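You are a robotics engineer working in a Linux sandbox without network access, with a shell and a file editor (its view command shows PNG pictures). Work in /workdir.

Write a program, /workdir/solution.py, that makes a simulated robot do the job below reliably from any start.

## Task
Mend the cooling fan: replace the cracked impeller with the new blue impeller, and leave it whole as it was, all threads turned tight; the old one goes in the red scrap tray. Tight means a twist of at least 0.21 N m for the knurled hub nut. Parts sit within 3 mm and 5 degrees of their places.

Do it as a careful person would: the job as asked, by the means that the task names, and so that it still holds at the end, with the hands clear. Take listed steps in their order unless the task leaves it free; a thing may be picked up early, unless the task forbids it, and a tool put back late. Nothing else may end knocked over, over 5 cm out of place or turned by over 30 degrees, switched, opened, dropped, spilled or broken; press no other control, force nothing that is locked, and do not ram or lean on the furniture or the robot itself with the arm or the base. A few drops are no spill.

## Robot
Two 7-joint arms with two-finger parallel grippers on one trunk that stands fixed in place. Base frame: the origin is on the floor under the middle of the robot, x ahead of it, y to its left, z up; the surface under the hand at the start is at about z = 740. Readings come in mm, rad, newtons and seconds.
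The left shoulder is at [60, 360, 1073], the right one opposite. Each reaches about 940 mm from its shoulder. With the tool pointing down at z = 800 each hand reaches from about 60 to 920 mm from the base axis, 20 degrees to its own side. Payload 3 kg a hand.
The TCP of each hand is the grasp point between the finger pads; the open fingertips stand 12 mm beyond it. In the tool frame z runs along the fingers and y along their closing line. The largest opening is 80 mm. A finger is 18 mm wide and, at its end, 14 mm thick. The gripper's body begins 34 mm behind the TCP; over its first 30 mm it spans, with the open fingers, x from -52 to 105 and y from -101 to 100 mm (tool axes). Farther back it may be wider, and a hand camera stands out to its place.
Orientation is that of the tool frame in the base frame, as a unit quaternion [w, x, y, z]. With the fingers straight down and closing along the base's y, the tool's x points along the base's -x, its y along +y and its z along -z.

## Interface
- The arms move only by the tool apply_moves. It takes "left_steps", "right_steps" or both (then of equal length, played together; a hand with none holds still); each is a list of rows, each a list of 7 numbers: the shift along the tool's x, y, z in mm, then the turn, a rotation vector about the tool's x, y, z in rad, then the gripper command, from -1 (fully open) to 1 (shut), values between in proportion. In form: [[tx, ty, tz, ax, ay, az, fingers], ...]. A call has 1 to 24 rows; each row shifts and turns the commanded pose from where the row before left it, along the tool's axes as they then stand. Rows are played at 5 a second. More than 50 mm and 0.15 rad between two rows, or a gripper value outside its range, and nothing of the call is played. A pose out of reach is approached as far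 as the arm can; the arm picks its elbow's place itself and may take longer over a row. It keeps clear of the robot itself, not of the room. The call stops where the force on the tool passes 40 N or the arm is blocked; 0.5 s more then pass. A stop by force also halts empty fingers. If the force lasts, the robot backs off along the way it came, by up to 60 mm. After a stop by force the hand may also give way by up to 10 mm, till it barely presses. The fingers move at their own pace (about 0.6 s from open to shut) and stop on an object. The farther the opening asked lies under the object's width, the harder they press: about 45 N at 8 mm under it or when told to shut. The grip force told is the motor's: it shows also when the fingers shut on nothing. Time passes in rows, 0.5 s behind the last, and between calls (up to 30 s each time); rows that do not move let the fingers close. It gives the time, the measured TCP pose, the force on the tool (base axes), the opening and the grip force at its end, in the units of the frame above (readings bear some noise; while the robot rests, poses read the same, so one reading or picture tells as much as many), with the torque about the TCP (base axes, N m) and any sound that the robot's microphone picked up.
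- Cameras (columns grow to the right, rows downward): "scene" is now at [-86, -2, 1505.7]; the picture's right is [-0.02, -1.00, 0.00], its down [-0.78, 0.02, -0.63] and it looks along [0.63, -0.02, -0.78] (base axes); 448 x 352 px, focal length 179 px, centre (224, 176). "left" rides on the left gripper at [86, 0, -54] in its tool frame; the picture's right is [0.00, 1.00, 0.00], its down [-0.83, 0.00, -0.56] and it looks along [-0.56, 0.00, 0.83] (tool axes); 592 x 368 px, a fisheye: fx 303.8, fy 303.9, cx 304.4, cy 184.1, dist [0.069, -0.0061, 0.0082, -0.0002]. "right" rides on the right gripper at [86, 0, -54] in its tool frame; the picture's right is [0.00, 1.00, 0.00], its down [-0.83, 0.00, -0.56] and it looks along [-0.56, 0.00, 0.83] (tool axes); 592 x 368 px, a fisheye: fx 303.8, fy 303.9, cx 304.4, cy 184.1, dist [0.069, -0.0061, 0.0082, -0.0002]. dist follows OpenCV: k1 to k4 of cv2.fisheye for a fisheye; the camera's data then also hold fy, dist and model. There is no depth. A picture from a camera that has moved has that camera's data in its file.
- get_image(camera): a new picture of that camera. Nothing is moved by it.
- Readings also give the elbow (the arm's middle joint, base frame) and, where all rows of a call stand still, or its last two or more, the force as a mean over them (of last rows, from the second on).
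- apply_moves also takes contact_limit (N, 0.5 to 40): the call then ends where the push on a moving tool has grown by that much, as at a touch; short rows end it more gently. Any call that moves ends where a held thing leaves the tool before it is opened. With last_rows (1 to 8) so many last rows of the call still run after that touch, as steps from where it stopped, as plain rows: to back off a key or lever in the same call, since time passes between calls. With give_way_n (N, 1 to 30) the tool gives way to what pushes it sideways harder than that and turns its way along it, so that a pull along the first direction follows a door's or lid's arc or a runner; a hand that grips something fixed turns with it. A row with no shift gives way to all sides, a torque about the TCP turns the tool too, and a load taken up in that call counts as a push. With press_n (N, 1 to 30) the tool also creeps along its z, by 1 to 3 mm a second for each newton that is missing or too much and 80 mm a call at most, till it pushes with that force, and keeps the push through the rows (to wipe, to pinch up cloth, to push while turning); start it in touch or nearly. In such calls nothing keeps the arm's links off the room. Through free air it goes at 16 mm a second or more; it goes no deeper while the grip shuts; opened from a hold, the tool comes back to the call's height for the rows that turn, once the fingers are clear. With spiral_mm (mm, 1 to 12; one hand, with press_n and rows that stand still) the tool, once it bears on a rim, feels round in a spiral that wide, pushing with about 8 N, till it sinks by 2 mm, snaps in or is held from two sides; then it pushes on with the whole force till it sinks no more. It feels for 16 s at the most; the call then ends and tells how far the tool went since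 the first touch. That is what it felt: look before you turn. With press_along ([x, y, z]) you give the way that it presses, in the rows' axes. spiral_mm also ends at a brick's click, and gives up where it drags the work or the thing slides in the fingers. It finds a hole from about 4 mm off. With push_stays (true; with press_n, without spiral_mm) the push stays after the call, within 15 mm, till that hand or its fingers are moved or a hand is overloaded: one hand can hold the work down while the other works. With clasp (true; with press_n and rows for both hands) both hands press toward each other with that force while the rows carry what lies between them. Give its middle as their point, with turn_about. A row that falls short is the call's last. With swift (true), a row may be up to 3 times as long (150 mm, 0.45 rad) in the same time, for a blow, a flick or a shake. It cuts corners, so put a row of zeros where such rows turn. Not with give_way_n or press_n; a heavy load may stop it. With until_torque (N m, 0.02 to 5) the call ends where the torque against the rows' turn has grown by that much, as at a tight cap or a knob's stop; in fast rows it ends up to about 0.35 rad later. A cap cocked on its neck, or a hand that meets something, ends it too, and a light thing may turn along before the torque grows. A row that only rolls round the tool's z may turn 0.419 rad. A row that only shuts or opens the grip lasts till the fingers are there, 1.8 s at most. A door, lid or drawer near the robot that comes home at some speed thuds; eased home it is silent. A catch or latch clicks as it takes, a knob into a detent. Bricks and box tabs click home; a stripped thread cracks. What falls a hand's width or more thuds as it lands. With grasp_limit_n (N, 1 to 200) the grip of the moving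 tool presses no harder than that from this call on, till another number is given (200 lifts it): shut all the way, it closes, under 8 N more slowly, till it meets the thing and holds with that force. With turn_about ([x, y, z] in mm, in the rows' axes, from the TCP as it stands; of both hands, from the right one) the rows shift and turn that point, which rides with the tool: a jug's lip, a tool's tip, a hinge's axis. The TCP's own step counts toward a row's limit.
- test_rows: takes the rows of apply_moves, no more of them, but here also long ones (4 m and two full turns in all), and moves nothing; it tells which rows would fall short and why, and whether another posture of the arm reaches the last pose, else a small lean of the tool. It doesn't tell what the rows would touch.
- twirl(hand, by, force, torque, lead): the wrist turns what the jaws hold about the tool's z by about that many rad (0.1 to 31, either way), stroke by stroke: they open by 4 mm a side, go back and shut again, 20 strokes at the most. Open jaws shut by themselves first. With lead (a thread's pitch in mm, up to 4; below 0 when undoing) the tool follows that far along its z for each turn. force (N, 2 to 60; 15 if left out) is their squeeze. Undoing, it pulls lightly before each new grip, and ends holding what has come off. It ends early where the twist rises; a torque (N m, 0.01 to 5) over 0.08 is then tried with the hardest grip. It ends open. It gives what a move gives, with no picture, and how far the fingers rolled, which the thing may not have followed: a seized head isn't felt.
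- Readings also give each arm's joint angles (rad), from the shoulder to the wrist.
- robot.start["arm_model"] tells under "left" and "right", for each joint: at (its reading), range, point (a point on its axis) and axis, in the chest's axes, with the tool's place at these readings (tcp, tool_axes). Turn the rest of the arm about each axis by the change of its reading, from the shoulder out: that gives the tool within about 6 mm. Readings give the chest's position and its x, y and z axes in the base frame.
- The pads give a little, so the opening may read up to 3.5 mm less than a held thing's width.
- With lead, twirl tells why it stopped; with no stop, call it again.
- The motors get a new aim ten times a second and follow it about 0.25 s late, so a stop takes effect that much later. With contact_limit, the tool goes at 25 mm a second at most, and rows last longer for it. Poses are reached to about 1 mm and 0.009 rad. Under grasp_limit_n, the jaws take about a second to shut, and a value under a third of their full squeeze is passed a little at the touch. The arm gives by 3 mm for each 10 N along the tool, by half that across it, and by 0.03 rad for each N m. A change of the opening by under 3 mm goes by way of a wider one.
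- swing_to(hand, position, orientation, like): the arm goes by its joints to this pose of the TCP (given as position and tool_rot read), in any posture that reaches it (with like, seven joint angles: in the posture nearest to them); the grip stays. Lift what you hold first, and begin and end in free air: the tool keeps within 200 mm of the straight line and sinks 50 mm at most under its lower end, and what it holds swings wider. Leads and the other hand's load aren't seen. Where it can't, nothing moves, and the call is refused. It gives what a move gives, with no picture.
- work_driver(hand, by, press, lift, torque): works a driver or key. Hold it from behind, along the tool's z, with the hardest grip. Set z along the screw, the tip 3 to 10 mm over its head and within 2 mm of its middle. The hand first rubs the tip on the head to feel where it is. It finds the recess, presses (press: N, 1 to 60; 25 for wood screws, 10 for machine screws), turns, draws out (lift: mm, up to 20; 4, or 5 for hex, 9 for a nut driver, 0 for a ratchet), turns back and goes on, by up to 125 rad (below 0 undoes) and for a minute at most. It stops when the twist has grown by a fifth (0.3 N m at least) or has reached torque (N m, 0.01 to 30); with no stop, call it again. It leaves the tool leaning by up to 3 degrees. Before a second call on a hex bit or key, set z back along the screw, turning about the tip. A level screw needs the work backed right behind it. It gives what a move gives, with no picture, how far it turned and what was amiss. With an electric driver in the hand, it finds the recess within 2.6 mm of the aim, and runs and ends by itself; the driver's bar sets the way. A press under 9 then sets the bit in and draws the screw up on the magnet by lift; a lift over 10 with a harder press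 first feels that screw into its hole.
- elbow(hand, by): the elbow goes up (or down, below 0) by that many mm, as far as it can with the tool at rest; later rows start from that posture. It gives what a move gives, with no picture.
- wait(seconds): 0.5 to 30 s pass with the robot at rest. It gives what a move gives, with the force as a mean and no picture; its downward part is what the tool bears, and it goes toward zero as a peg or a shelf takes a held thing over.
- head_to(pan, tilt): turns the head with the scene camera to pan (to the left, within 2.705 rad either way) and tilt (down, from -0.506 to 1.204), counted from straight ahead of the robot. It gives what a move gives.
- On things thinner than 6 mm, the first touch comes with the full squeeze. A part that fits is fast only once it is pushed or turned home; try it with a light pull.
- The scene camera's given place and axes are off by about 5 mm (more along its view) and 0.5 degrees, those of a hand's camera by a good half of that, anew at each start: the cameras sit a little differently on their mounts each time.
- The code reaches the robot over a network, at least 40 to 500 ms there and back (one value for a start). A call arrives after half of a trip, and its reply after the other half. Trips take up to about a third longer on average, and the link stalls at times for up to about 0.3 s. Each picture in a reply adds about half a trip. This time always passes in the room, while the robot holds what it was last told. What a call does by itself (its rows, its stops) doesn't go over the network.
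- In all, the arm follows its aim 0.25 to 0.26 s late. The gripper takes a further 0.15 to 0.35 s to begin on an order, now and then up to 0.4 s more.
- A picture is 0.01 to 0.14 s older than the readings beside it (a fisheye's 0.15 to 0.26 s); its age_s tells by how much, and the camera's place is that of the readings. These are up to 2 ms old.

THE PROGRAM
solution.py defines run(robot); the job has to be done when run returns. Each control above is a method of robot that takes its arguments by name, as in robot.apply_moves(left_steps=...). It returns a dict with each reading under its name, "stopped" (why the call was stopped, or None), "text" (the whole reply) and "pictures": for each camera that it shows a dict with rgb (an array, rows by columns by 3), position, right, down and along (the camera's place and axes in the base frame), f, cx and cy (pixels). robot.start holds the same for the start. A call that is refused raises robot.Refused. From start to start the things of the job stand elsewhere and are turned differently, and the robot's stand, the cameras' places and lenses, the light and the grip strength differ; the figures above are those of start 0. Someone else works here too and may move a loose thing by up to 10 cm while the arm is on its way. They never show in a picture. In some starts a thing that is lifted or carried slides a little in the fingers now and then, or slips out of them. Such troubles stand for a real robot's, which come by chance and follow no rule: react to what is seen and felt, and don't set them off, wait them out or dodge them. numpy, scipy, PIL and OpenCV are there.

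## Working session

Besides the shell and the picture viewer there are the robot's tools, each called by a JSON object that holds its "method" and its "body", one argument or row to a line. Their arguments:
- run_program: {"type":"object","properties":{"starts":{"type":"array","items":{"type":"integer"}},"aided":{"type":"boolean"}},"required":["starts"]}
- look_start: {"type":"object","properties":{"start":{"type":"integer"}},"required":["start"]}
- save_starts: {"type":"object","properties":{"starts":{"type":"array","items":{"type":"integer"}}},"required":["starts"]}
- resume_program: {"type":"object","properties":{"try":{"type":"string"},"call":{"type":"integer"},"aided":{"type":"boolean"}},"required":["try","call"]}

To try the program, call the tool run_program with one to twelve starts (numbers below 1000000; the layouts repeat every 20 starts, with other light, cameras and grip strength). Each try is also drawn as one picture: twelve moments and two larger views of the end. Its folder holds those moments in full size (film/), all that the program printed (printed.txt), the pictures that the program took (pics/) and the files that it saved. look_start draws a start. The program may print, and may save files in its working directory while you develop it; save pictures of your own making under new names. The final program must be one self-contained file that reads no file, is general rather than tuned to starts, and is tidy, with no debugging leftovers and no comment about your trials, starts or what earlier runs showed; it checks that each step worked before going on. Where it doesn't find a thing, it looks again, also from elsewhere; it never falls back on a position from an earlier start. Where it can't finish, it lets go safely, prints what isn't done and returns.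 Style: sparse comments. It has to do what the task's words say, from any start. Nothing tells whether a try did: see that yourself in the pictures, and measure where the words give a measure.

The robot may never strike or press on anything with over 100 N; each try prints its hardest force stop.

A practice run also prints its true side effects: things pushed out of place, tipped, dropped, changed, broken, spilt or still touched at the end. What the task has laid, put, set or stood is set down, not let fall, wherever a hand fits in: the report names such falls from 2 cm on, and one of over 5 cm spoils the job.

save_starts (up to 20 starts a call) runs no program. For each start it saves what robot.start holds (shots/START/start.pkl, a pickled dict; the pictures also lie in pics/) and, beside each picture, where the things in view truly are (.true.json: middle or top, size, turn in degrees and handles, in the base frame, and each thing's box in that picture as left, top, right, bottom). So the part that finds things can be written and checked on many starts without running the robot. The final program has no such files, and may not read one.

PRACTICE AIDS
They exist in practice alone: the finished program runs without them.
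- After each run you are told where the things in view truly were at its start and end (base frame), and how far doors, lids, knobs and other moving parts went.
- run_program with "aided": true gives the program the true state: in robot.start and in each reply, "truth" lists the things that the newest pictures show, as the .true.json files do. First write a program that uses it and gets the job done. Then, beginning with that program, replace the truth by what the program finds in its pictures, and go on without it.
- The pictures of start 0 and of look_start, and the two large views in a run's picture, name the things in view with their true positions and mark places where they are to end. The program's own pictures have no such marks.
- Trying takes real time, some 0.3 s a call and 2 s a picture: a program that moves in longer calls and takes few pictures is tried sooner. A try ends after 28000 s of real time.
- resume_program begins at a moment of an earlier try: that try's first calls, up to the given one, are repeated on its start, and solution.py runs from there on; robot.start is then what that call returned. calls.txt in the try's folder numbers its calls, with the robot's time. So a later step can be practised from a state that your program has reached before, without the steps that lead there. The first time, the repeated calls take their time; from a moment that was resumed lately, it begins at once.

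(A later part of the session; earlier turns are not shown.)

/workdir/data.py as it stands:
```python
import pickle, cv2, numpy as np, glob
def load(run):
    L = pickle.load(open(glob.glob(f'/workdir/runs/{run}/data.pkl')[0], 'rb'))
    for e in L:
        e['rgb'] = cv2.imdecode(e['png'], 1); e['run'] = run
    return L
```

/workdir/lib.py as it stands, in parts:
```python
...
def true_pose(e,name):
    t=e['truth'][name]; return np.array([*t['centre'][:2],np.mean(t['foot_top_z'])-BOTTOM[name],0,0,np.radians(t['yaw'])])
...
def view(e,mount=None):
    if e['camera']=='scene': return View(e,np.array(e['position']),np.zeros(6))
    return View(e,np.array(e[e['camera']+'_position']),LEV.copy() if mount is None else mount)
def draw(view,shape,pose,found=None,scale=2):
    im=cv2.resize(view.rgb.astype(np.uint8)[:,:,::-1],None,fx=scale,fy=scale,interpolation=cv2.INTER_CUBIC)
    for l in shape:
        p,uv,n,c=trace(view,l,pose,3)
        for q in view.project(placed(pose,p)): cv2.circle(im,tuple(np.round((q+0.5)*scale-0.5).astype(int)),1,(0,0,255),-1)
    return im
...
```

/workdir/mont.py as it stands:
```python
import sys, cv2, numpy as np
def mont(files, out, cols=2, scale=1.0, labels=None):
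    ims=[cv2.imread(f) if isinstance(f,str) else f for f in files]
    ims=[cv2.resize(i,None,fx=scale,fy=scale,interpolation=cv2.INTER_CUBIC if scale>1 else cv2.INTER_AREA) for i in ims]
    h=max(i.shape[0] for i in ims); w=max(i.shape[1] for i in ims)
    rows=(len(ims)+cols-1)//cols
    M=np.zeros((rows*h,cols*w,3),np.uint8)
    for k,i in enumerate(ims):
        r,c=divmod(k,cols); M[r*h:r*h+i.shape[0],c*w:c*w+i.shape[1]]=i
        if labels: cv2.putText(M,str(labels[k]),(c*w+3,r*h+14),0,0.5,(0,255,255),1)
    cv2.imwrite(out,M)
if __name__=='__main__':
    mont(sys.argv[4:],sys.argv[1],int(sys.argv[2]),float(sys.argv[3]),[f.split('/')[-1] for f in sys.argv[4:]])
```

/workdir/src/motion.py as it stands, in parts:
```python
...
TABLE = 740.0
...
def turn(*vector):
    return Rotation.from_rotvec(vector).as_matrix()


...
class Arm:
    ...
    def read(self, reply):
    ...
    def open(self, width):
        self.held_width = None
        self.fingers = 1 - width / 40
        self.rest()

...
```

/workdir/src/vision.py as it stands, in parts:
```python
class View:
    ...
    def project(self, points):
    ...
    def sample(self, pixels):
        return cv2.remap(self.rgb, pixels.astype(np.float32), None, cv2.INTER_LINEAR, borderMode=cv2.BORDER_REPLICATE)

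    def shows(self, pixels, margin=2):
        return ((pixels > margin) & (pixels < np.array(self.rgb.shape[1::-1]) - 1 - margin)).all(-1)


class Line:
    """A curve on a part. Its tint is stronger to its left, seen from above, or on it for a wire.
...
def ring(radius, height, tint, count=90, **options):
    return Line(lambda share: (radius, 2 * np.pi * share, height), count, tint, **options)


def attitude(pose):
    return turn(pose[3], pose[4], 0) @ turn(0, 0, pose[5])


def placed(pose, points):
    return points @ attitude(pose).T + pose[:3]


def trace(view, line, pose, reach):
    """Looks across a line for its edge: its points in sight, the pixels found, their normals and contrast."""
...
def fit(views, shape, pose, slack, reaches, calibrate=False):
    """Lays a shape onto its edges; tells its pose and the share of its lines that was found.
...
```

View /workdir/v/a.png

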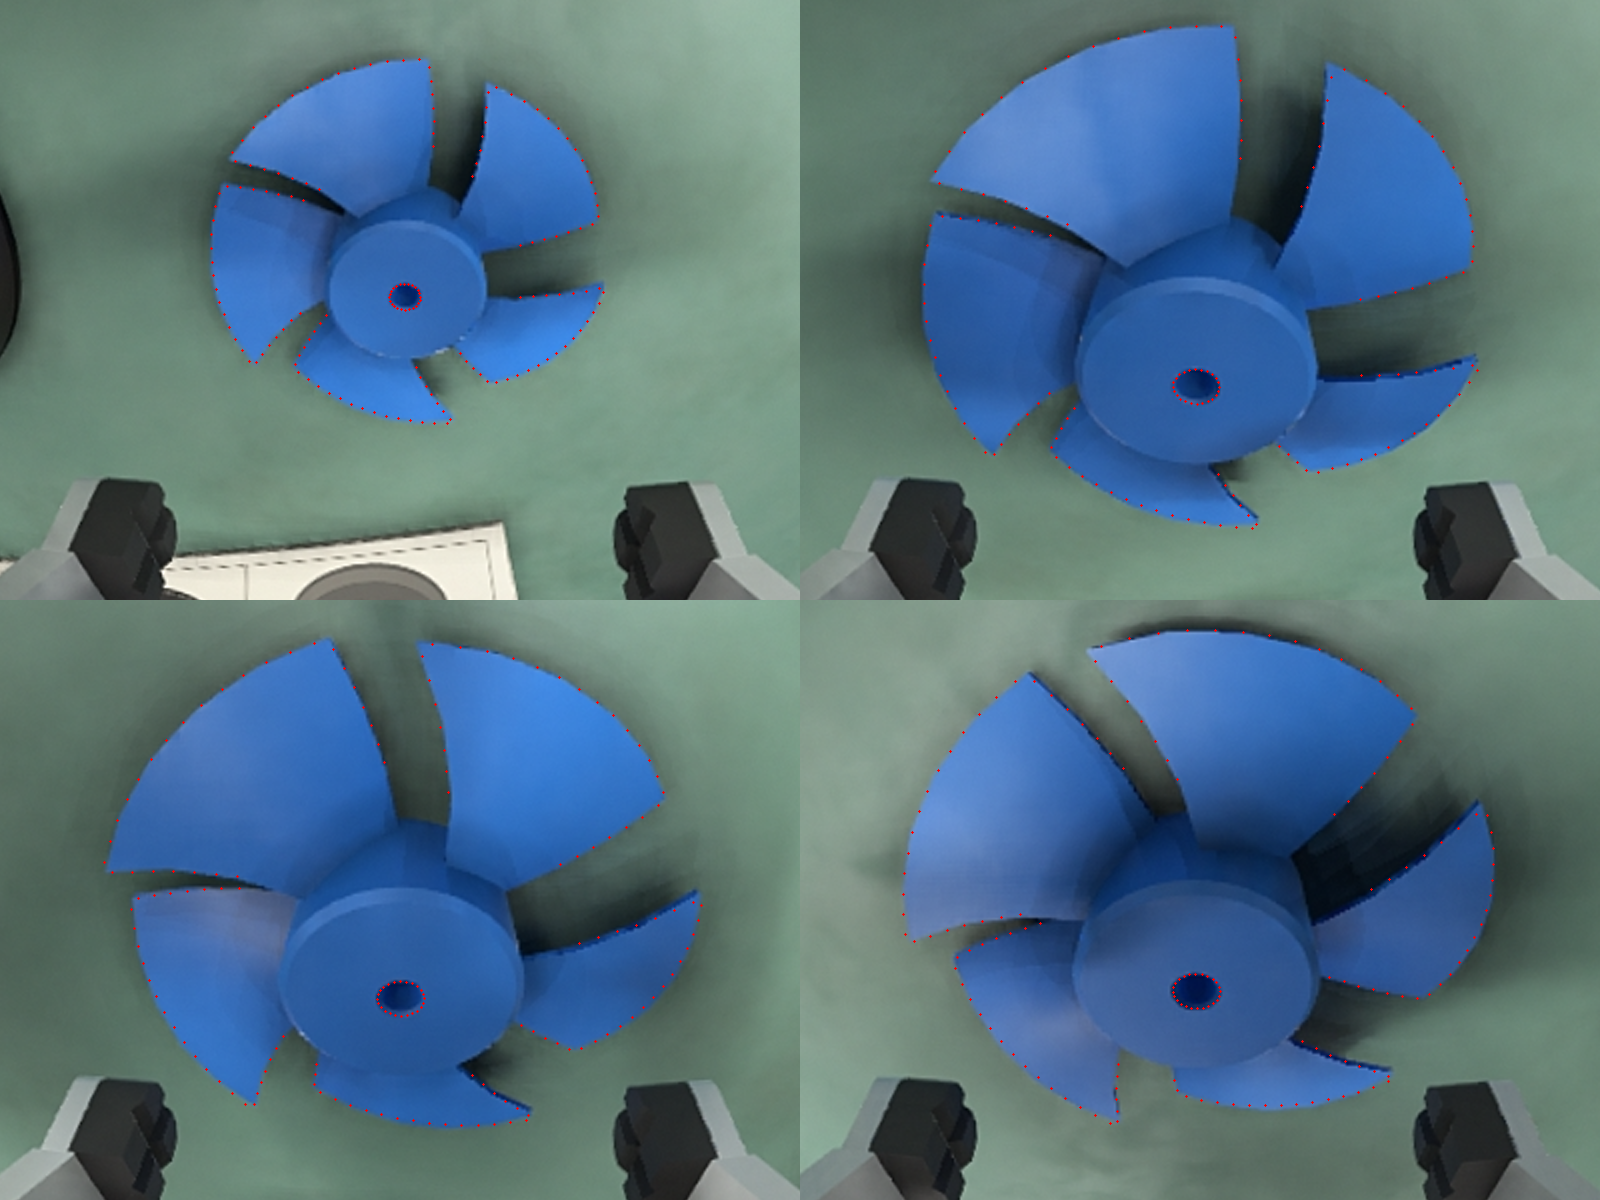

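```bash
cd /workdir; cat >> src/vision.py <<'EOF'


def search(view, shape, pose, shifts, spins, gap):
    """The shift and spin of a pose at which the picture changes most across the shape's lines."""
    best = -np.inf, pose
    for spin in spins:
        trial, score = pose + [0, 0, 0, 0, 0, spin], 0
        for line in shape:
            points = placed(trial, line.points[::2])
            left = np.cross(attitude(trial)[:, 2], placed(trial, line.ahead[::2]) - points)
            left *= gap / np.linalg.norm(left, axis=1, keepdims=True)
            sides = [view.project(shifts[:, None] + points + side * left) for side in (1 - line.wire, -1)]
            step = (view.sample(sides[0]) - view.sample(sides[1])) @ line.tint
            score = score + (np.tanh(step / 25) * view.shows(sides[0]) * view.shows(sides[1])).sum(1)
        if score.max() > best[0]:
            best = score.max(), trial + np.r_[shifts[score.argmax()], 0, 0, 0]
    return best[1]


def lattice(step, *spans):
    steps = [np.arange(-(span // step), span // step + 1) * step for span in spans]
    return np.stack(np.meshgrid(*steps), -1).reshape(-1, 3).astype(float)
EOF
cat > src/parts.py <<'EOF'


LIGHT, DARK = (0.33, 0.33, 0.33), (-0.33, -0.33, -0.33)
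GREY, BLUE, BEIGE, BRASS, RED = (0.5, -1, 0.5), (-0.5, -0.5, 1), (1, -0.6, 0), (1, 0, -1), (1, -1, 0)


def blades(tint):
    def edge(count, curve):
        return Line(lambda s: np.array(curve(s)) * [[1], [np.pi / 180], [1]], count, tint, 5, behind=[(26, 32)])
    return [edge(14, lambda s: (68.5 + 0 * s, -14.7 + 57.5 * s, 5 + 15.3 * s)),
            edge(7, lambda s: (38.5 + 30 * s, -22.3 + 7.6 * s, 2.6 + 2.4 * s)),
            edge(7, lambda s: (68.5 - 30 * s, 42.8 - 9 * s - 2.5 * s * s, 20.3 - 3.5 * s))]


RIM = [ring(90.5, 9.1, GREY, behind=[(90.5, 0), (86, -46)])]
WIRES = [ring(radius, height, LIGHT, wire=True, behind=[(19, 37), (19, 28)])
         for radius, height in ((28, 19.6), (37.5, 19.4), (47, 19.2), (56.5, 18.9), (66, 16.2), (75.5, 12.05))]
SHROUD = [ring(86, 57.5, DARK, behind=[(86, 3)]), ring(86, 3, DARK, behind=[(86, 57.5)])]
BORE = [ring(4.7, 32, DARK, 24)]
NUT = [ring(13.8, 14, BRASS, 48), ring(13.8, 0, BRASS, 48, behind=[(14.2, 14), (13.8, 4)]), ring(4.2, 14, (-1, 0, 1), 20)]
TRAY = [Line(lambda s: (np.hypot(89, 150 * s - 75), np.arctan2(150 * s - 75, 89), 27), 20, RED, 4)]
EOF
cat > g5.py <<'EOF'
from lib import *
import json,time
M=pickle.load(open('mounts.pkl','rb'))
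NAMES={'fan housing': 'housing', 'finger guard': 'guard', 'knurled hub nut': 'nut', 'cracked impeller': 'old', 'blue impeller': 'new', 'red scrap tray': 'tray'}
E=[]
for s in range(20):
    st=pickle.load(open(f'shots/{s}/start.pkl','rb')); e=dict(st['pictures']['scene']); e['camera']='scene'
    T=json.load(open(f'shots/{s}/pics/000_scene.true.json')); T=T['things'] if isinstance(T,dict) else T
    e['truth']={NAMES[t['name']]:t for t in T if t['name'] in NAMES and 'centre' in t}; e['run']=s; E.append(e)
for run in sorted({k[0] for k in M}): E+= [e for e in load(run) if e['label']=='scene1']
for e in E:
    v=view(e); out=[]; t=time.time()
    for name,shape,z,spins in (('guard',RIM,789,[0]),('new',blades(BLUE)[:1],740,[0]),('tray',TRAY,740,np.radians([0,22,45,67]))):
        p=search(v,shape,np.array([570,0,z,0,0,0.]),lattice(8,330,560,0),spins,9)
        out.append((p-true_pose(e,name))[:2] if name in e['truth'] else None)
    print(e['run'],*out,round(time.time()-t,2))
EOF
python g5.py
```

```text
0 [  99. -259.] [3. 0.] [10.  8.] 0.83
1 [ 102. -293.] [-1. -6.] [-4. -2.] 0.76
2 [ -46. -255.] [13. -8.] [ 6. -7.] 0.81
3 [ -37. -236.] [ 7. 12.] [1. 8.] 0.77
4 [-123. -241.] [ -4. -14.] [-25.  -4.] 0.77
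5 [ -66. -305.] [-17.  -3.] [-13.   7.] 0.82
6 [ -43. -275.] [-11.  -5.] [-16.   7.] 0.78
7 [-143. -228.] [-5. -6.] [-6. -7.] 0.77
8 [  31. -231.] [-7. 15.] [-2.  9.] 0.77
9 [-124. -241.] [12.  4.] [-1.  4.] 0.76
10 [-114. -256.] [-4.  7.] [-15.  15.] 0.73
11 [ -18. -233.] [9. 3.] [11. 10.] 0.75
12 [ -27. -261.] [22.  4.] [14.  0.] 0.73
13 [ -34. -256.] [ 2. -5.] [-3. -5.] 0.76
14 [-153. -219.] [15. -1.] [ 8. -4.] 0.76
15 [  98. -294.] [ -6. -12.] [ -5. -12.] 0.71
16 [  -5. -237.] [6. 2.] [-3. 10.] 0.7
17 [  18. -223.] [10. -6.] [  0. -11.] 0.7
18 [ -20. -274.] [15. 15.] [1. 8.] 0.7
19 [ -76. -262.] [-11.   3.] [-18.   5.] 0.68
023_start13 [ -34. -264.] [ 2. -5.] [-3. -5.] 0.68
023_start3 [ -29. -236.] [ 7. 12.] [-7.  8.] 0.66
025_start1 [ 102. -293.] [-1. -6.] [ 4. -2.] 0.69
025_start11 [ -18. -233.] [9. 3.] [11. 10.] 0.64
025_start14 [-161. -219.] [15. -1.] [ 8. -4.] 0.64
025_start19 [ -76. -262.] [-11.   3.] [-18.   5.] 0.68
025_start2 [ -14. -271.] [13. -8.] [ 6. -7.] 0.65
025_start5 [ -66. -305.] [-17.  -3.] [-13.   7.] 0.59
025_start7 [-143. -228.] [-5. -6.] [-6. -7.] 0.66
025_start8 [  31. -231.] [-7.  7.] [-2.  9.] 0.62
```

```bash
cd /workdir; python - <<'EOF'
s=open('g5.py').read()
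i=s.index('for e in E:\n')
s=s[:i]+'''for e in E:
    v=view(e); out=[]; t=time.time(); G=lattice(8,330,560,0)+[570,0,0]
    for name,shape,z,spins in (('tray',TRAY,740,np.radians([0,22,45,67])),('new',blades(BLUE)[:1],740,[0]),('guard',RIM,789,[0])):
        p=search(v,shape,np.array([0,0,z,0,0,0.]),G,spins,9); G=G[np.hypot(*(G-p[:3]).T[:2])>130]
        out.append((p-true_pose(e,name))[:2] if name in e['truth'] else None)
    print(e['run'],*out,round(time.time()-t,2))
'''
open('g5.py','w').write(s)
EOF
python g5.py
cat > g6.py <<'EOF'
from lib import *
import time
M=pickle.load(open('mounts.pkl','rb'))
rng=np.random.default_rng(0)
P={'guard':(RIM+WIRES,[0],3),'housing':(SHROUD,[0],4),'new':(blades(BLUE)+BORE,np.radians([0,18,36,54]),4),'old':(blades(BEIGE)+BORE,np.radians([0,18,36,54]),4),'nut':(NUT,[0],3),'tray':(TRAY,np.radians([0,15,30,45,60,75]),6)}
W={'housing_old':'housing old nut','nut_hover':'housing nut old','nut_around':'housing nut','guard_parked':'guard','nut_parked':'nut','tray':'tray','old_on_fan_hover':'old housing','old_over_tray':'tray','old_in_tray':'old tray','housing_empty':'housing','new_on_table':'new','new_on_table_hover':'new','new_over_fan':'housing','new_above_shaft':'housing','new_released':'new housing','nut_on_table':'nut','nut_on_table_hover':'nut','nut_over_fan':'housing new','nut_above_shaft':'housing new','nut_done':'nut housing new','housing_new':'nut housing new','guard_on_table':'guard','guard_on_table_hover':'guard','guard_over_fan':'housing nut','guard_above_fan':'housing nut','final':'guard nut','guard_on_fan_hover':'guard'}
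for run in ('023_start3',):
  for i,e in enumerate(load(run)):
    for name in W.get(e['label'],'').split():
        v=view(e,M[run,e['camera']]); T=true_pose(e,name); shape,spins,gap=P[name]; t=time.time()
        p=T+np.r_[rng.uniform(-60,60,2),0,0,0,0]; p[5]=0
        p0=search(v,shape[:1] if name in('new','old') else shape,p,lattice(gap,120,120,0),spins,gap)
        p,q=fit([v],shape,p0,[10,10,0,0,0,0.3*(len(spins)>1)],(14,7,3,2))
        p3,q3=fit([v],shape,p,[10,10,10,0.1,0.1,0.3*(len(spins)>1)],(3,2))
        print(i,e['label'].ljust(22),name.ljust(8),(p0-T)[:2],(p-T)[:2],round(q,2),'| free',(p3-T)[:3],np.degrees(p3[3:5]),round(q3,2),round(time.time()-t,1))
EOF
python g6.py
```

```text
0 [10.  8.] [3. 0.] [11.  5.] 0.54
1 [-4. -2.] [-1. -6.] [6. 3.] 0.46
2 [ 6. -7.] [13. -8.] [10. -7.] 0.46
3 [1. 8.] [ 7. 12.] [3. 4.] 0.48
4 [-25.  -4.] [ -4. -14.] [-19.  -9.] 0.49
5 [-13.   7.] [-17.  -3.] [-10.  -1.] 0.47
6 [-16.   7.] [-11.  -5.] [-19.  -3.] 0.41
7 [-6. -7.] [-5. -6.] [-39.  -4.] 0.42
8 [-2.  9.] [-7. 15.] [-9.  9.] 0.4
9 [-1.  4.] [12.  4.] [4. 7.] 0.4
10 [-15.  15.] [-4.  7.] [-10.  16.] 0.41
11 [11. 10.] [9. 3.] [6. 7.] 0.44
12 [14.  0.] [22.  4.] [13.  3.] 0.37
13 [-3. -5.] [ 2. -5.] [ 6. -8.] 0.39
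14 [ 8. -4.] [15. -1.] [15. -3.] 0.39
15 [ -5. -12.] [ -6. -12.] [  2. -14.] 0.39
16 [-3. 10.] [6. 2.] [3. 3.] 0.41
17 [  0. -11.] [10. -6.] [ 2. -7.] 0.42
18 [1. 8.] [15. 15.] [20. 14.] 0.39
19 [-18.   5.] [-11.   3.] [-20.   2.] 0.44
023_start13 [-3. -5.] [ 2. -5.] [ 6. -8.] 0.42
023_start3 [-7.  8.] [ 7. 12.] [3. 4.] 0.43
025_start1 [ 4. -2.] [-1. -6.] [-2.  3.] 0.48
025_start11 [11. 10.] [9. 3.] [6. 7.] 0.41
025_start14 [ 8. -4.] [15. -1.] [-33.   5.] 0.43
025_start19 [-18.   5.] [-11.   3.] [-52.   2.] 0.45
025_start2 [ 6. -7.] [13. -8.] [10. -7.] 0.47
025_start5 [-13.   7.] [-17.  -3.] [-18.  -1.] 0.51
025_start7 [-6. -7.] [-5. -6.] [-7. -4.] 0.49
025_start8 [-2.  9.] [-7.  7.] [-9.  9.] 0.45
14 guard_on_fan_hover     guard    [ 1.44 -0.63] [0.67 0.88] 0.77 | free [ 0.65  0.88 -0.17] [ 0.01 -0.07] 0.77 0.6
21 guard_parked           guard    [-1.08 -1.02] [-0.39  0.19] 0.92 | free [-0.38  0.09 -0.28] [-0.04 -0.11] 0.93 0.5
22 housing_old            housing  [-2.41  1.53] [ 0.97 -0.29] 0.39 | free [ 1.12 -0.48 -3.62] [-0.08 -0.32] 0.99 0.1
22 housing_old            old      [ 4.8  -0.46] [ 0.95 -0.47] 0.75 | free [ 0.88 -0.52  0.63] [-0.39 -0.4 ] 0.79 0.2
22 housing_old            nut      [ 2.23 -1.79] [ 0.73 -0.5 ] 0.74 | free [ 2.58 -0.47 -3.13] [0.02 0.18] 0.75 0.1
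23 nut_hover              housing  [ 69.9  -87.67] [ 71.79 -88.14] 0.21 | free [ 71.2 -86.    2.2] [1.1  0.29] 0.24 0.1
23 nut_hover              nut      [ 0.89 -1.97] [0.6  0.02] 0.63 | free [ 1.65 -1.37 -1.54] [ 0.37 -0.24] 0.66 0.1
23 nut_hover              old      [ 3.56 -2.92] [ 0.67 -0.03] 0.56 | free [ 0.78 -0.05  0.63] [-0.36 -0.04] 0.58 0.2
24 nut_around             housing  [67.58  4.98] [66.58  5.9 ] 0.19 | free [66.3   5.7   1.13] [1.13 0.82] 0.2 0.1
24 nut_around             nut      [-0.03 -3.28] [-0.12 -0.05] 0.42 | free [ 1.17 -2.42 -1.57] [-0.58 -0.45] 0.47 0.1
25 nut_around             housing  [-0.6  -1.09] [-0.04 -1.46] 0.13 | free [ 0.59 -2.53 -1.68] [-2.48 -0.47] 0.52 0.1
25 nut_around             nut      [-0.53 -3.34] [-0.54  0.15] 0.43 | free [ 0.85 -2.3  -1.56] [-0.5  -0.63] 0.47 0.1
26 nut_around             housing  [ 1.85 -1.96] [ 0.94 -0.61] 0.13 | free [ 1.81 -2.15 -1.1 ] [-2.95 -0.89] 0.43 0.1
26 nut_around             nut      [-0.33 -2.3 ] [0.25 1.14] 0.42 | free [ 1.34 -0.88 -1.2 ] [-0.42 -0.31] 0.44 0.1
27 nut_around             housing  [62.27  6.06] [62.14  6.4 ] 0.18 | free [61.85  6.67 -0.32] [1.11 0.96] 0.25 0.1
27 nut_around             nut      [ 1.61 -1.33] [-0.63 -0.53] 0.49 | free [ 0.47 -2.36 -1.17] [-0.34 -0.47] 0.5 0.1
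31 nut_parked             nut      [1.21 2.58] [0.39 0.15] 0.75 | free [ 0.27  1.41 -2.28] [-0.87  0.07] 0.75 0.1
32 tray                   tray     [3.04 1.23] [-0.67 -1.33] 0.47 | free [-0.5  -0.8   2.22] [-0.06 -0.26] 1.0 0.1
33 housing_old            housing  [-1.7  -1.26] [ 0.41 -0.33] 0.39 | free [ 0.58 -0.66 -4.29] [-0.22 -0.32] 1.0 0.1
33 housing_old            old      [ 0.09 -1.06] [-0.1  -0.75] 0.89 | free [ 0.07 -0.74 -0.03] [-0.2  -0.54] 0.9 0.2
33 housing_old            nut      [107.58 -33.38] [107.62 -32.77] 0.24 | free [106.99 -30.26   3.94] [ 1.17 -0.17] 0.26 0.1
34 old_on_fan_hover       old      [3.32 0.55] [ 0.06 -0.12] 0.66 | free [ 0.19 -0.1   0.24] [ 0.19 -0.74] 0.66 0.1
34 old_on_fan_hover       housing  [106.99  -5.17] [112.22 -11.13] 0.2 | free [111.22 -11.54   0.84] [-0.67  0.64] 0.2 0.1
37 old_over_tray          tray     [-2.74  2.78] [-0.35  1.33] 0.35 | free [-0.34  1.33  0.  ] [-0. -0.] 0.35 0.1
39 old_in_tray            old      [-9.92 71.92] [-7.08 73.12] 0.17 | free [-6.35 73.46 -0.53] [ 0.19 -1.42] 0.19 0.1
39 old_in_tray            tray     [-1.55 -1.28] [ 1.64 -1.64] 0.59 | free [-0.16 -0.47  1.76] [-0.06 -0.14] 1.0 0.1
41 housing_empty          housing  [-2.82 -0.97] [ 0.9  -0.09] 0.41 | free [ 1.17 -0.37 -4.42] [-0.33 -0.55] 1.0 0.1
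42 new_on_table           new      [ 4.33 -1.97] [ 0.4  -0.12] 0.86 | free [ 0.56 -0.09 -0.  ] [ 0.05 -0.42] 0.91 0.1
43 new_on_table_hover     new      [-1.96 -0.44] [ 0.13 -0.27] 0.76 | free [ 0.31 -0.34  0.04] [-0.17 -0.48] 0.73 0.2
46 new_over_fan           housing  [ 7.68 26.24] [ 4.87 29.5 ] 0.1 | free [ 5.02 28.98 -0.74] [ 0.66 -0.5 ] 0.09 0.1
47 new_above_shaft        housing  [-3.45 -0.18] [0.43 0.27] 0.18 | free [ 0.48 -0.06 -3.87] [-0.22 -0.65] 0.45 0.1
49 new_released           new      [2.89 1.64] [0.33 0.34] 0.79 | free [0.48 0.41 0.19] [-0.27 -0.63] 0.8 0.1
49 new_released           housing  [-4.16  0.64] [-2.89  2.83] 0.35 | free [ 0.74 -0.05 -4.4 ] [-0.12 -0.47] 1.0 0.1
50 nut_on_table           nut      [ 2.94 -0.95] [0.22 0.03] 0.75 | free [ 1.6   0.02 -2.38] [-0.28  0.76] 0.75 0.1
51 nut_on_table_hover     nut      [1.81 0.66] [-0.2   0.38] 0.75 | free [ 1.36  0.4  -1.85] [-0.11  0.42] 0.75 0.1
54 nut_over_fan           housing  [-52.51 -40.74] [-53.52 -45.13] 0.18 | free [-54.09 -45.08  -0.51] [-1.31  0.1 ] 0.21 0.1
54 nut_over_fan           new      [-3.15 -1.45] [0.19 0.33] 0.85 | free [ 0.12  0.23 -0.04] [-0.25  0.28] 0.88 0.1
55 nut_above_shaft        housing  [-24.01  27.03] [-24.3   29.02] 0.15 | free [-24.75  29.52   0.88] [ 0.68 -2.1 ] 0.19 0.1
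55 nut_above_shaft        new      [-1.57 -0.59] [0.06 0.99] 0.54 | free [ 0.01  1.02 -0.23] [ 0.09 -0.11] 0.55 0.2
57 nut_around             housing  [ 1.87 -4.79] [ 4.07 -2.86] 0.31 | free [ 2.41 -2.2  -0.53] [-0.41 -0.83] 0.42 0.1
57 nut_around             nut      [-2.07 -0.31] [ 0.18 -0.24] 0.74 | free [-1.08 -1.05 -0.8 ] [-0.22  0.06] 0.73 0.1
58 nut_around             housing  [-100.48  -49.71] [-101.48  -49.65] 0.18 | free [-100.65  -47.32    3.58] [0.25 1.28] 0.23 0.1
58 nut_around             nut      [-1.24 -1.86] [ 1.23 -0.33] 0.6 | free [-0.96 -1.63 -1.48] [-0.22  0.11] 0.72 0.1
59 nut_around             housing  [ -2.66 -56.15] [ -3.1  -58.05] 0.22 | free [ -3.24 -58.4    0.69] [-1.09  1.04] 0.24 0.1
59 nut_around             nut      [-1.21  0.48] [0.23 0.16] 0.76 | free [-1.45 -0.93 -1.17] [-0.42  0.15] 0.8 0.1
60 nut_around             housing  [15.29 -3.85] [11.15 -4.48] 0.24 | free [12.62 -4.73 -0.36] [0.56 1.07] 0.29 0.1
60 nut_around             nut      [-1.24 -1.36] [-0.33  0.19] 0.7 | free [-1.25 -0.53 -0.78] [-0.18 -0.37] 0.74 0.1
61 nut_around             housing  [  9.74 -49.13] [  8.65 -47.01] 0.19 | free [  8.51 -47.27   0.97] [0.16 1.05] 0.21 0.1
61 nut_around             nut      [-0.15 -3.28] [-0.38 -0.52] 0.75 | free [-1.17 -0.87 -0.61] [-0.2  -0.34] 0.73 0.1
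63 nut_done               nut      [ 1.79 -0.32] [ 0.11 -0.97] 0.76 | free [ 0.75  0.35 -2.15] [-0.45 -0.15] 0.75 0.1
63 nut_done               housing  [-2.4  -8.12] [-3.53 -2.09] 0.35 | free [-3.25 -2.36 -0.07] [-1.91  0.18] 0.58 0.1
63 nut_done               new      [4.23 2.82] [0.56 0.06] 0.72 | free [0.61 0.05 0.13] [-0.11 -0.45] 0.75 0.1
64 housing_new            nut      [ 1.94 -1.33] [ 0.05 -0.25] 0.74 | free [ 0.69 -0.38 -1.48] [-0.5   1.05] 0.75 0.1
64 housing_new            housing  [-2.87 -0.28] [ 0.97 -0.19] 0.4 | free [ 1.23 -0.47 -4.6 ] [-0.22 -0.52] 1.0 0.1
64 housing_new            new      [ 4.86 -0.16] [0.91 0.47] 0.75 | free [1.08 0.51 0.24] [-0.25 -0.76] 0.79 0.1
65 guard_on_table         guard    [-1.28  0.4 ] [0.21 0.08] 0.91 | free [ 0.22 -0.08 -0.38] [-0.03 -0.1 ] 0.91 0.4
66 guard_on_table_hover   guard    [-0.69 -1.08] [-0.37  0.01] 0.82 | free [-0.36 -0.07 -0.09] [-0.17 -0.11] 0.82 0.4
69 guard_over_fan         housing  [-77.05   1.53] [-73.74   3.7 ] 0.39 | free [-72.34   3.03   1.41] [-0.14 -0.8 ] 0.46 0.1
69 guard_over_fan         nut      [ 0.49 -1.07] [ 0.9 -0.6] 0.67 | free [ 0.07 -0.51 -1.95] [ 0.44 -1.22] 0.67 0.1
70 guard_above_fan        housing  [-7.04  8.  ] [-8.9   7.96] 0.18 | free [-9.47  7.69  0.53] [-0.4   0.55] 0.18 0.1
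70 guard_above_fan        nut      [2.32 0.64] [-0.1  -0.28] 0.49 | free [-1.91 -0.33 -2.59] [-0.25 -0.12] 0.51 0.1
72 final                  guard    [ 1.93 -1.53] [ 0.56 -0.62] 0.9 | free [ 0.48 -0.62 -0.33] [-0.05 -0.22] 0.9 0.4
72 final                  nut      [ 52.06 -13.  ] [ 49.48 -12.72] 0.34 | free [ 48.72 -12.57  -2.75] [ 0.63 -0.26] 0.41 0.1
```

```bash
cd /workdir; cat > g7.py <<'EOF'
from lib import *
M=pickle.load(open('mounts.pkl','rb'))
run='023_start3'; L=load(run)
def shapefit(items,shape,q,reaches=(8,4,2,2),prior=None):
    n=len(q); q0=np.array(q,float); q=q0.copy()
    for reach in reaches:
        S=shape(q); obs=[]
        for v,p in items:
            for j,l in enumerate(S):
                pts,uv,nn,c=trace(v,l,p,reach); good=c>max(0.4*np.percentile([0,*c],75),2.5)
                idx=[int(np.argmin(np.linalg.norm(l.points-x,axis=1))) for x in pts[good]]
                if idx: obs.append((p,v,j,idx,uv[good],nn[good],np.median(c),len(c)))
        def res(x,split=False):
            S=shape(x); out=[((v.project(placed(p,S[j].points[idx]))-uv)*nn).sum(1) for p,v,j,idx,uv,nn,_,_ in obs]
            if split: return [(j,round(float(np.median(abs(np.concatenate([o for o,b in zip(out,obs) if b[2]==j]+[[0]])))),2),round(float(np.median([b[6] for b in obs if b[2]==j]+[0]))),round(sum(len(b[3]) for b in obs if b[2]==j)/(1+sum(b[7] for b in obs if b[2]==j)),2)) for j in range(len(S))]
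            return np.r_[np.concatenate(out),(x-q0)*0.05]
        q=least_squares(res,q,loss='cauchy',f_scale=max(reach/6,0.4)).x
        print(reach,q,res(q,True))
    return q
if __name__=='__main__':
  items=[]
  for i in (22,33,49,54,63,64,23,34,55):
    e=L[i]; v=view(e,M[run,e['camera']]); name='old' if i<40 else 'new'
    p,q=fit([v],blades(BEIGE if i<40 else BLUE),true_pose(e,name),[5,5,0,0,0,0.1],(7,3,2)); p[2]=740; items.append((v,p))
  sh=lambda q:[ring(q[0],q[1],DARK,behind=[(q[2],q[3])]),ring(q[2],q[3],DARK,behind=[(q[0],q[1])])]
  q=shapefit(items,sh,[84,57.5,84,3])
  mont([draw(v,sh(q),p)[:,150:1050] for v,p in [items[k] for k in (0,3,6,7)]],'v/a.png',2)
  items=[]
  for i in (22,23,63,64,61,50,51,31):
    e=L[i]; v=view(e,M[run,e['camera']]); p,q=fit([v],NUT,true_pose(e,'nut'),[5,5,0,0,0,0],(7,3,2)); items.append((v,p))
  sh=lambda q:[ring(q[0],14,BRASS,48),ring(q[1],0,BRASS,48,behind=[(14.2,14),(13.8,4)]),ring(q[2],14,DARK,20)]
  q=shapefit(items,sh,[13.6,13.6,4.2],(4,2,2))
  ims=[]
  for v,p in items:
    c=(v.project(p[:3]+[0,0,7])*4).astype(int); im=cv2.copyMakeBorder(draw(v,sh(q),p,scale=4),220,220,220,220,0); ims.append(im[c[1]:c[1]+440,c[0]:c[0]+440])
  mont(ims,'v/b.png',4)
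EOF
python g7.py
```

```text
8 [85.74 54.1  85.95  4.64] [(0, 0.41, 86, 0.91), (1, 0.25, 64, 0.99)]
4 [85.84 53.99 85.83  2.69] [(0, 0.38, 84, 0.89), (1, 0.23, 63, 0.98)]
2 [85.89 53.92 85.82  2.26] [(0, 0.35, 84, 0.89), (1, 0.23, 64, 0.97)]
2 [85.89 53.92 85.85  2.69] [(0, 0.35, 84, 0.89), (1, 0.2, 65, 0.97)]
4 [13.52 11.3   4.26] [(0, 0.16, 70, 0.97), (1, 0.54, 8, 0.54), (2, 0.1, 83, 0.96)]
2 [13.52 10.51  4.26] [(0, 0.16, 69, 0.96), (1, 0.23, 0, 0.31), (2, 0.1, 85, 0.96)]
2 [13.52  9.71  4.26] [(0, 0.16, 69, 0.96), (1, 0.15, 0, 0.27), (2, 0.1, 85, 0.96)]
```

View /workdir/v/b.png

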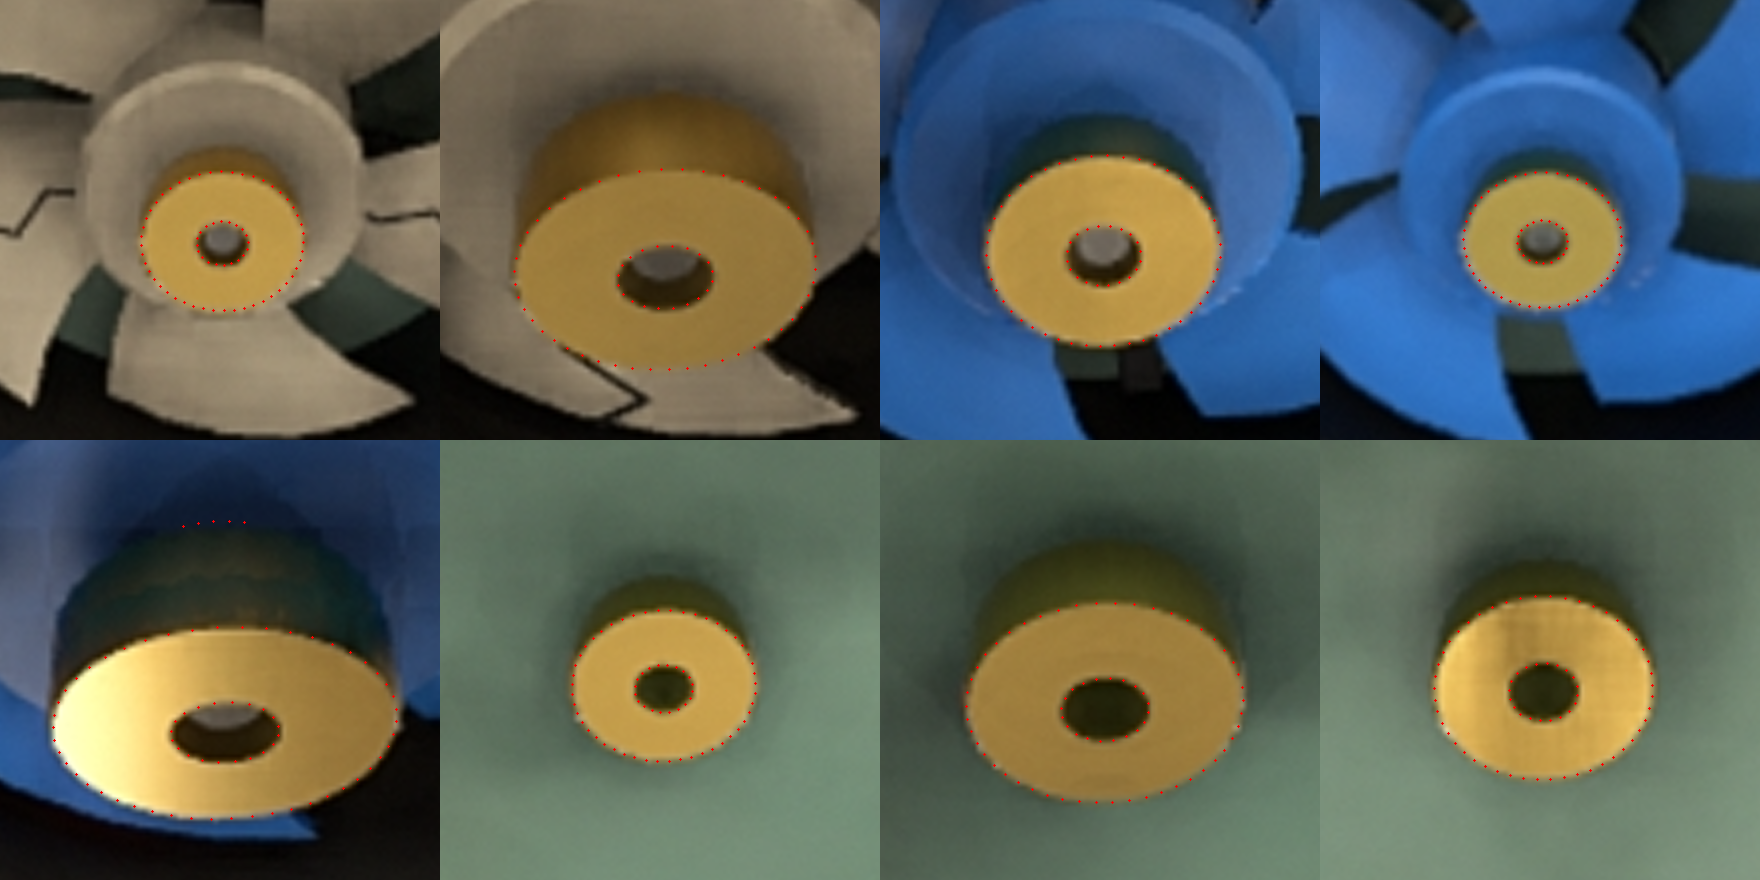

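```bash
cd /workdir; cat > g8.py <<'EOF'
from lib import *
import json,time
from g7 import shapefit
M=pickle.load(open('mounts.pkl','rb'))
NAMES={'fan housing': 'housing', 'finger guard': 'guard', 'knurled hub nut': 'nut', 'cracked impeller': 'old', 'blue impeller': 'new', 'red scrap tray': 'tray','leaflet':'leaflet'}
E=[]
for s in range(20):
    st=pickle.load(open(f'shots/{s}/start.pkl','rb')); e=dict(st['pictures']['scene']); e['camera']='scene'
    T=json.load(open(f'shots/{s}/pics/000_scene.true.json')); T=T['things'] if isinstance(T,dict) else T
    e['truth']={NAMES[t['name']]:t for t in T if t['name'] in NAMES and 'centre' in t}; e['run']=s; E.append(e)
    t=e['truth']['leaflet']; c=np.array(t['centre'][:2]); out=[]
    for n in ('housing','new','tray'):
        d=turn(0,0,-np.radians(t['yaw']))[:2,:2]@(np.array(e['truth'][n]['centre'][:2])-c); out.append(round(np.linalg.norm(np.maximum(abs(d)-np.array(t['size'][:2])/2,0))))
    print(s,t['centre'],t['size'],t['yaw'],t['tilt'],out,[e['truth'][n]['centre'][:2] for n in ('housing','new','tray')])
ims=[]
E2=[]
for run in sorted({k[0] for k in M}): E2+= [e for e in load(run) if e['label'] in('scene1','scene2')]
for e in E2+E[:5]:
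    v=view(e); fan=true_pose(e,'housing')
    grid=np.stack([*np.mgrid[200:900:5,-550:550:5],np.full((140,220),TABLE)],-1)
    rgb=cv2.GaussianBlur(v.sample(v.project(grid)),None,1.2); hue=rgb/(rgb.sum(-1,keepdims=True)+1)
    d=np.linalg.norm(grid[...,:2]-fan[:2],axis=-1)
    ref=np.median(hue[(d>100)&(d<200)&(rgb[...,1]>rgb[...,0])],axis=0)
    bare=np.linalg.norm(hue-ref,axis=-1)<0.03
    im=rgb.astype(np.uint8)[:,:,::-1].copy(); im2=im.copy(); im2[~bare]=(255,0,255); ims.append(np.vstack([im[::-1,::-1],im2[::-1,::-1]])); print(ref.round(3)*100)
mont(ims,'v/a.png',6,1.4)
items=[]
for run in ('025_start8','025_start2','025_start11'):
  for e in load(run):
    if e['label']=='calib':
        v=view(e,M[run,e['camera']]); p,q=fit([v],RIM+WIRES,true_pose(e,'guard'),[5,5,3,0,0,0],(4,2)); items.append((v,p))
sh=lambda q:[Line(lambda s:(26+50*s,np.radians(q[0]),q[1]+q[2]*s+q[3]*s**3),10,LIGHT,6,wire=True,behind=[(19,37),(19,28)])]
q=shapefit(items,sh,[0,21,0,-7],(12,6,3,2))
EOF
python g8.py
```

```text
0 [851.0, 12.0, 873.0] [420.0, 193.0, 265.0] -80.0 0 [271, 186, 209] [[479.0, 3.0], [591.0, 336.0], [592.0, -272.0]]
1 [887.0, -74.0, 873.0] [420.0, 193.0, 265.0] -90.0 0 [250, 157, 121] [[540.0, 53.0], [723.0, 278.0], [670.0, -254.0]]
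2 [923.0, 128.0, 873.0] [420.0, 193.0, 265.0] -90.0 0 [186, 233, 191] [[640.0, 127.0], [597.0, 376.0], [644.0, -137.0]]
3 [909.0, 58.0, 873.0] [420.0, 193.0, 265.0] -91.0 0 [195, 156, 257] [[615.0, -60.0], [659.0, 188.0], [609.0, -312.0]]
4 [961.0, 44.0, 873.0] [420.0, 193.0, 265.0] -87.0 0 [185, 298, 298] [[685.0, -63.0], [558.0, 190.0], [611.0, -308.0]]
5 [908.0, -5.0, 873.0] [420.0, 193.0, 265.0] -92.0 0 [153, 144, 183] [[660.0, 49.0], [691.0, 275.0], [631.0, -271.0]]Traceback (most recent call last):
  File "/workdir/g8.py", line 11, in <module>
    t=e['truth']['leaflet']; c=np.array(t['centre'][:2]); out=[]
      ~~~~~~~~~~^^^^^^^^^^^
KeyError: 'leaflet'
```

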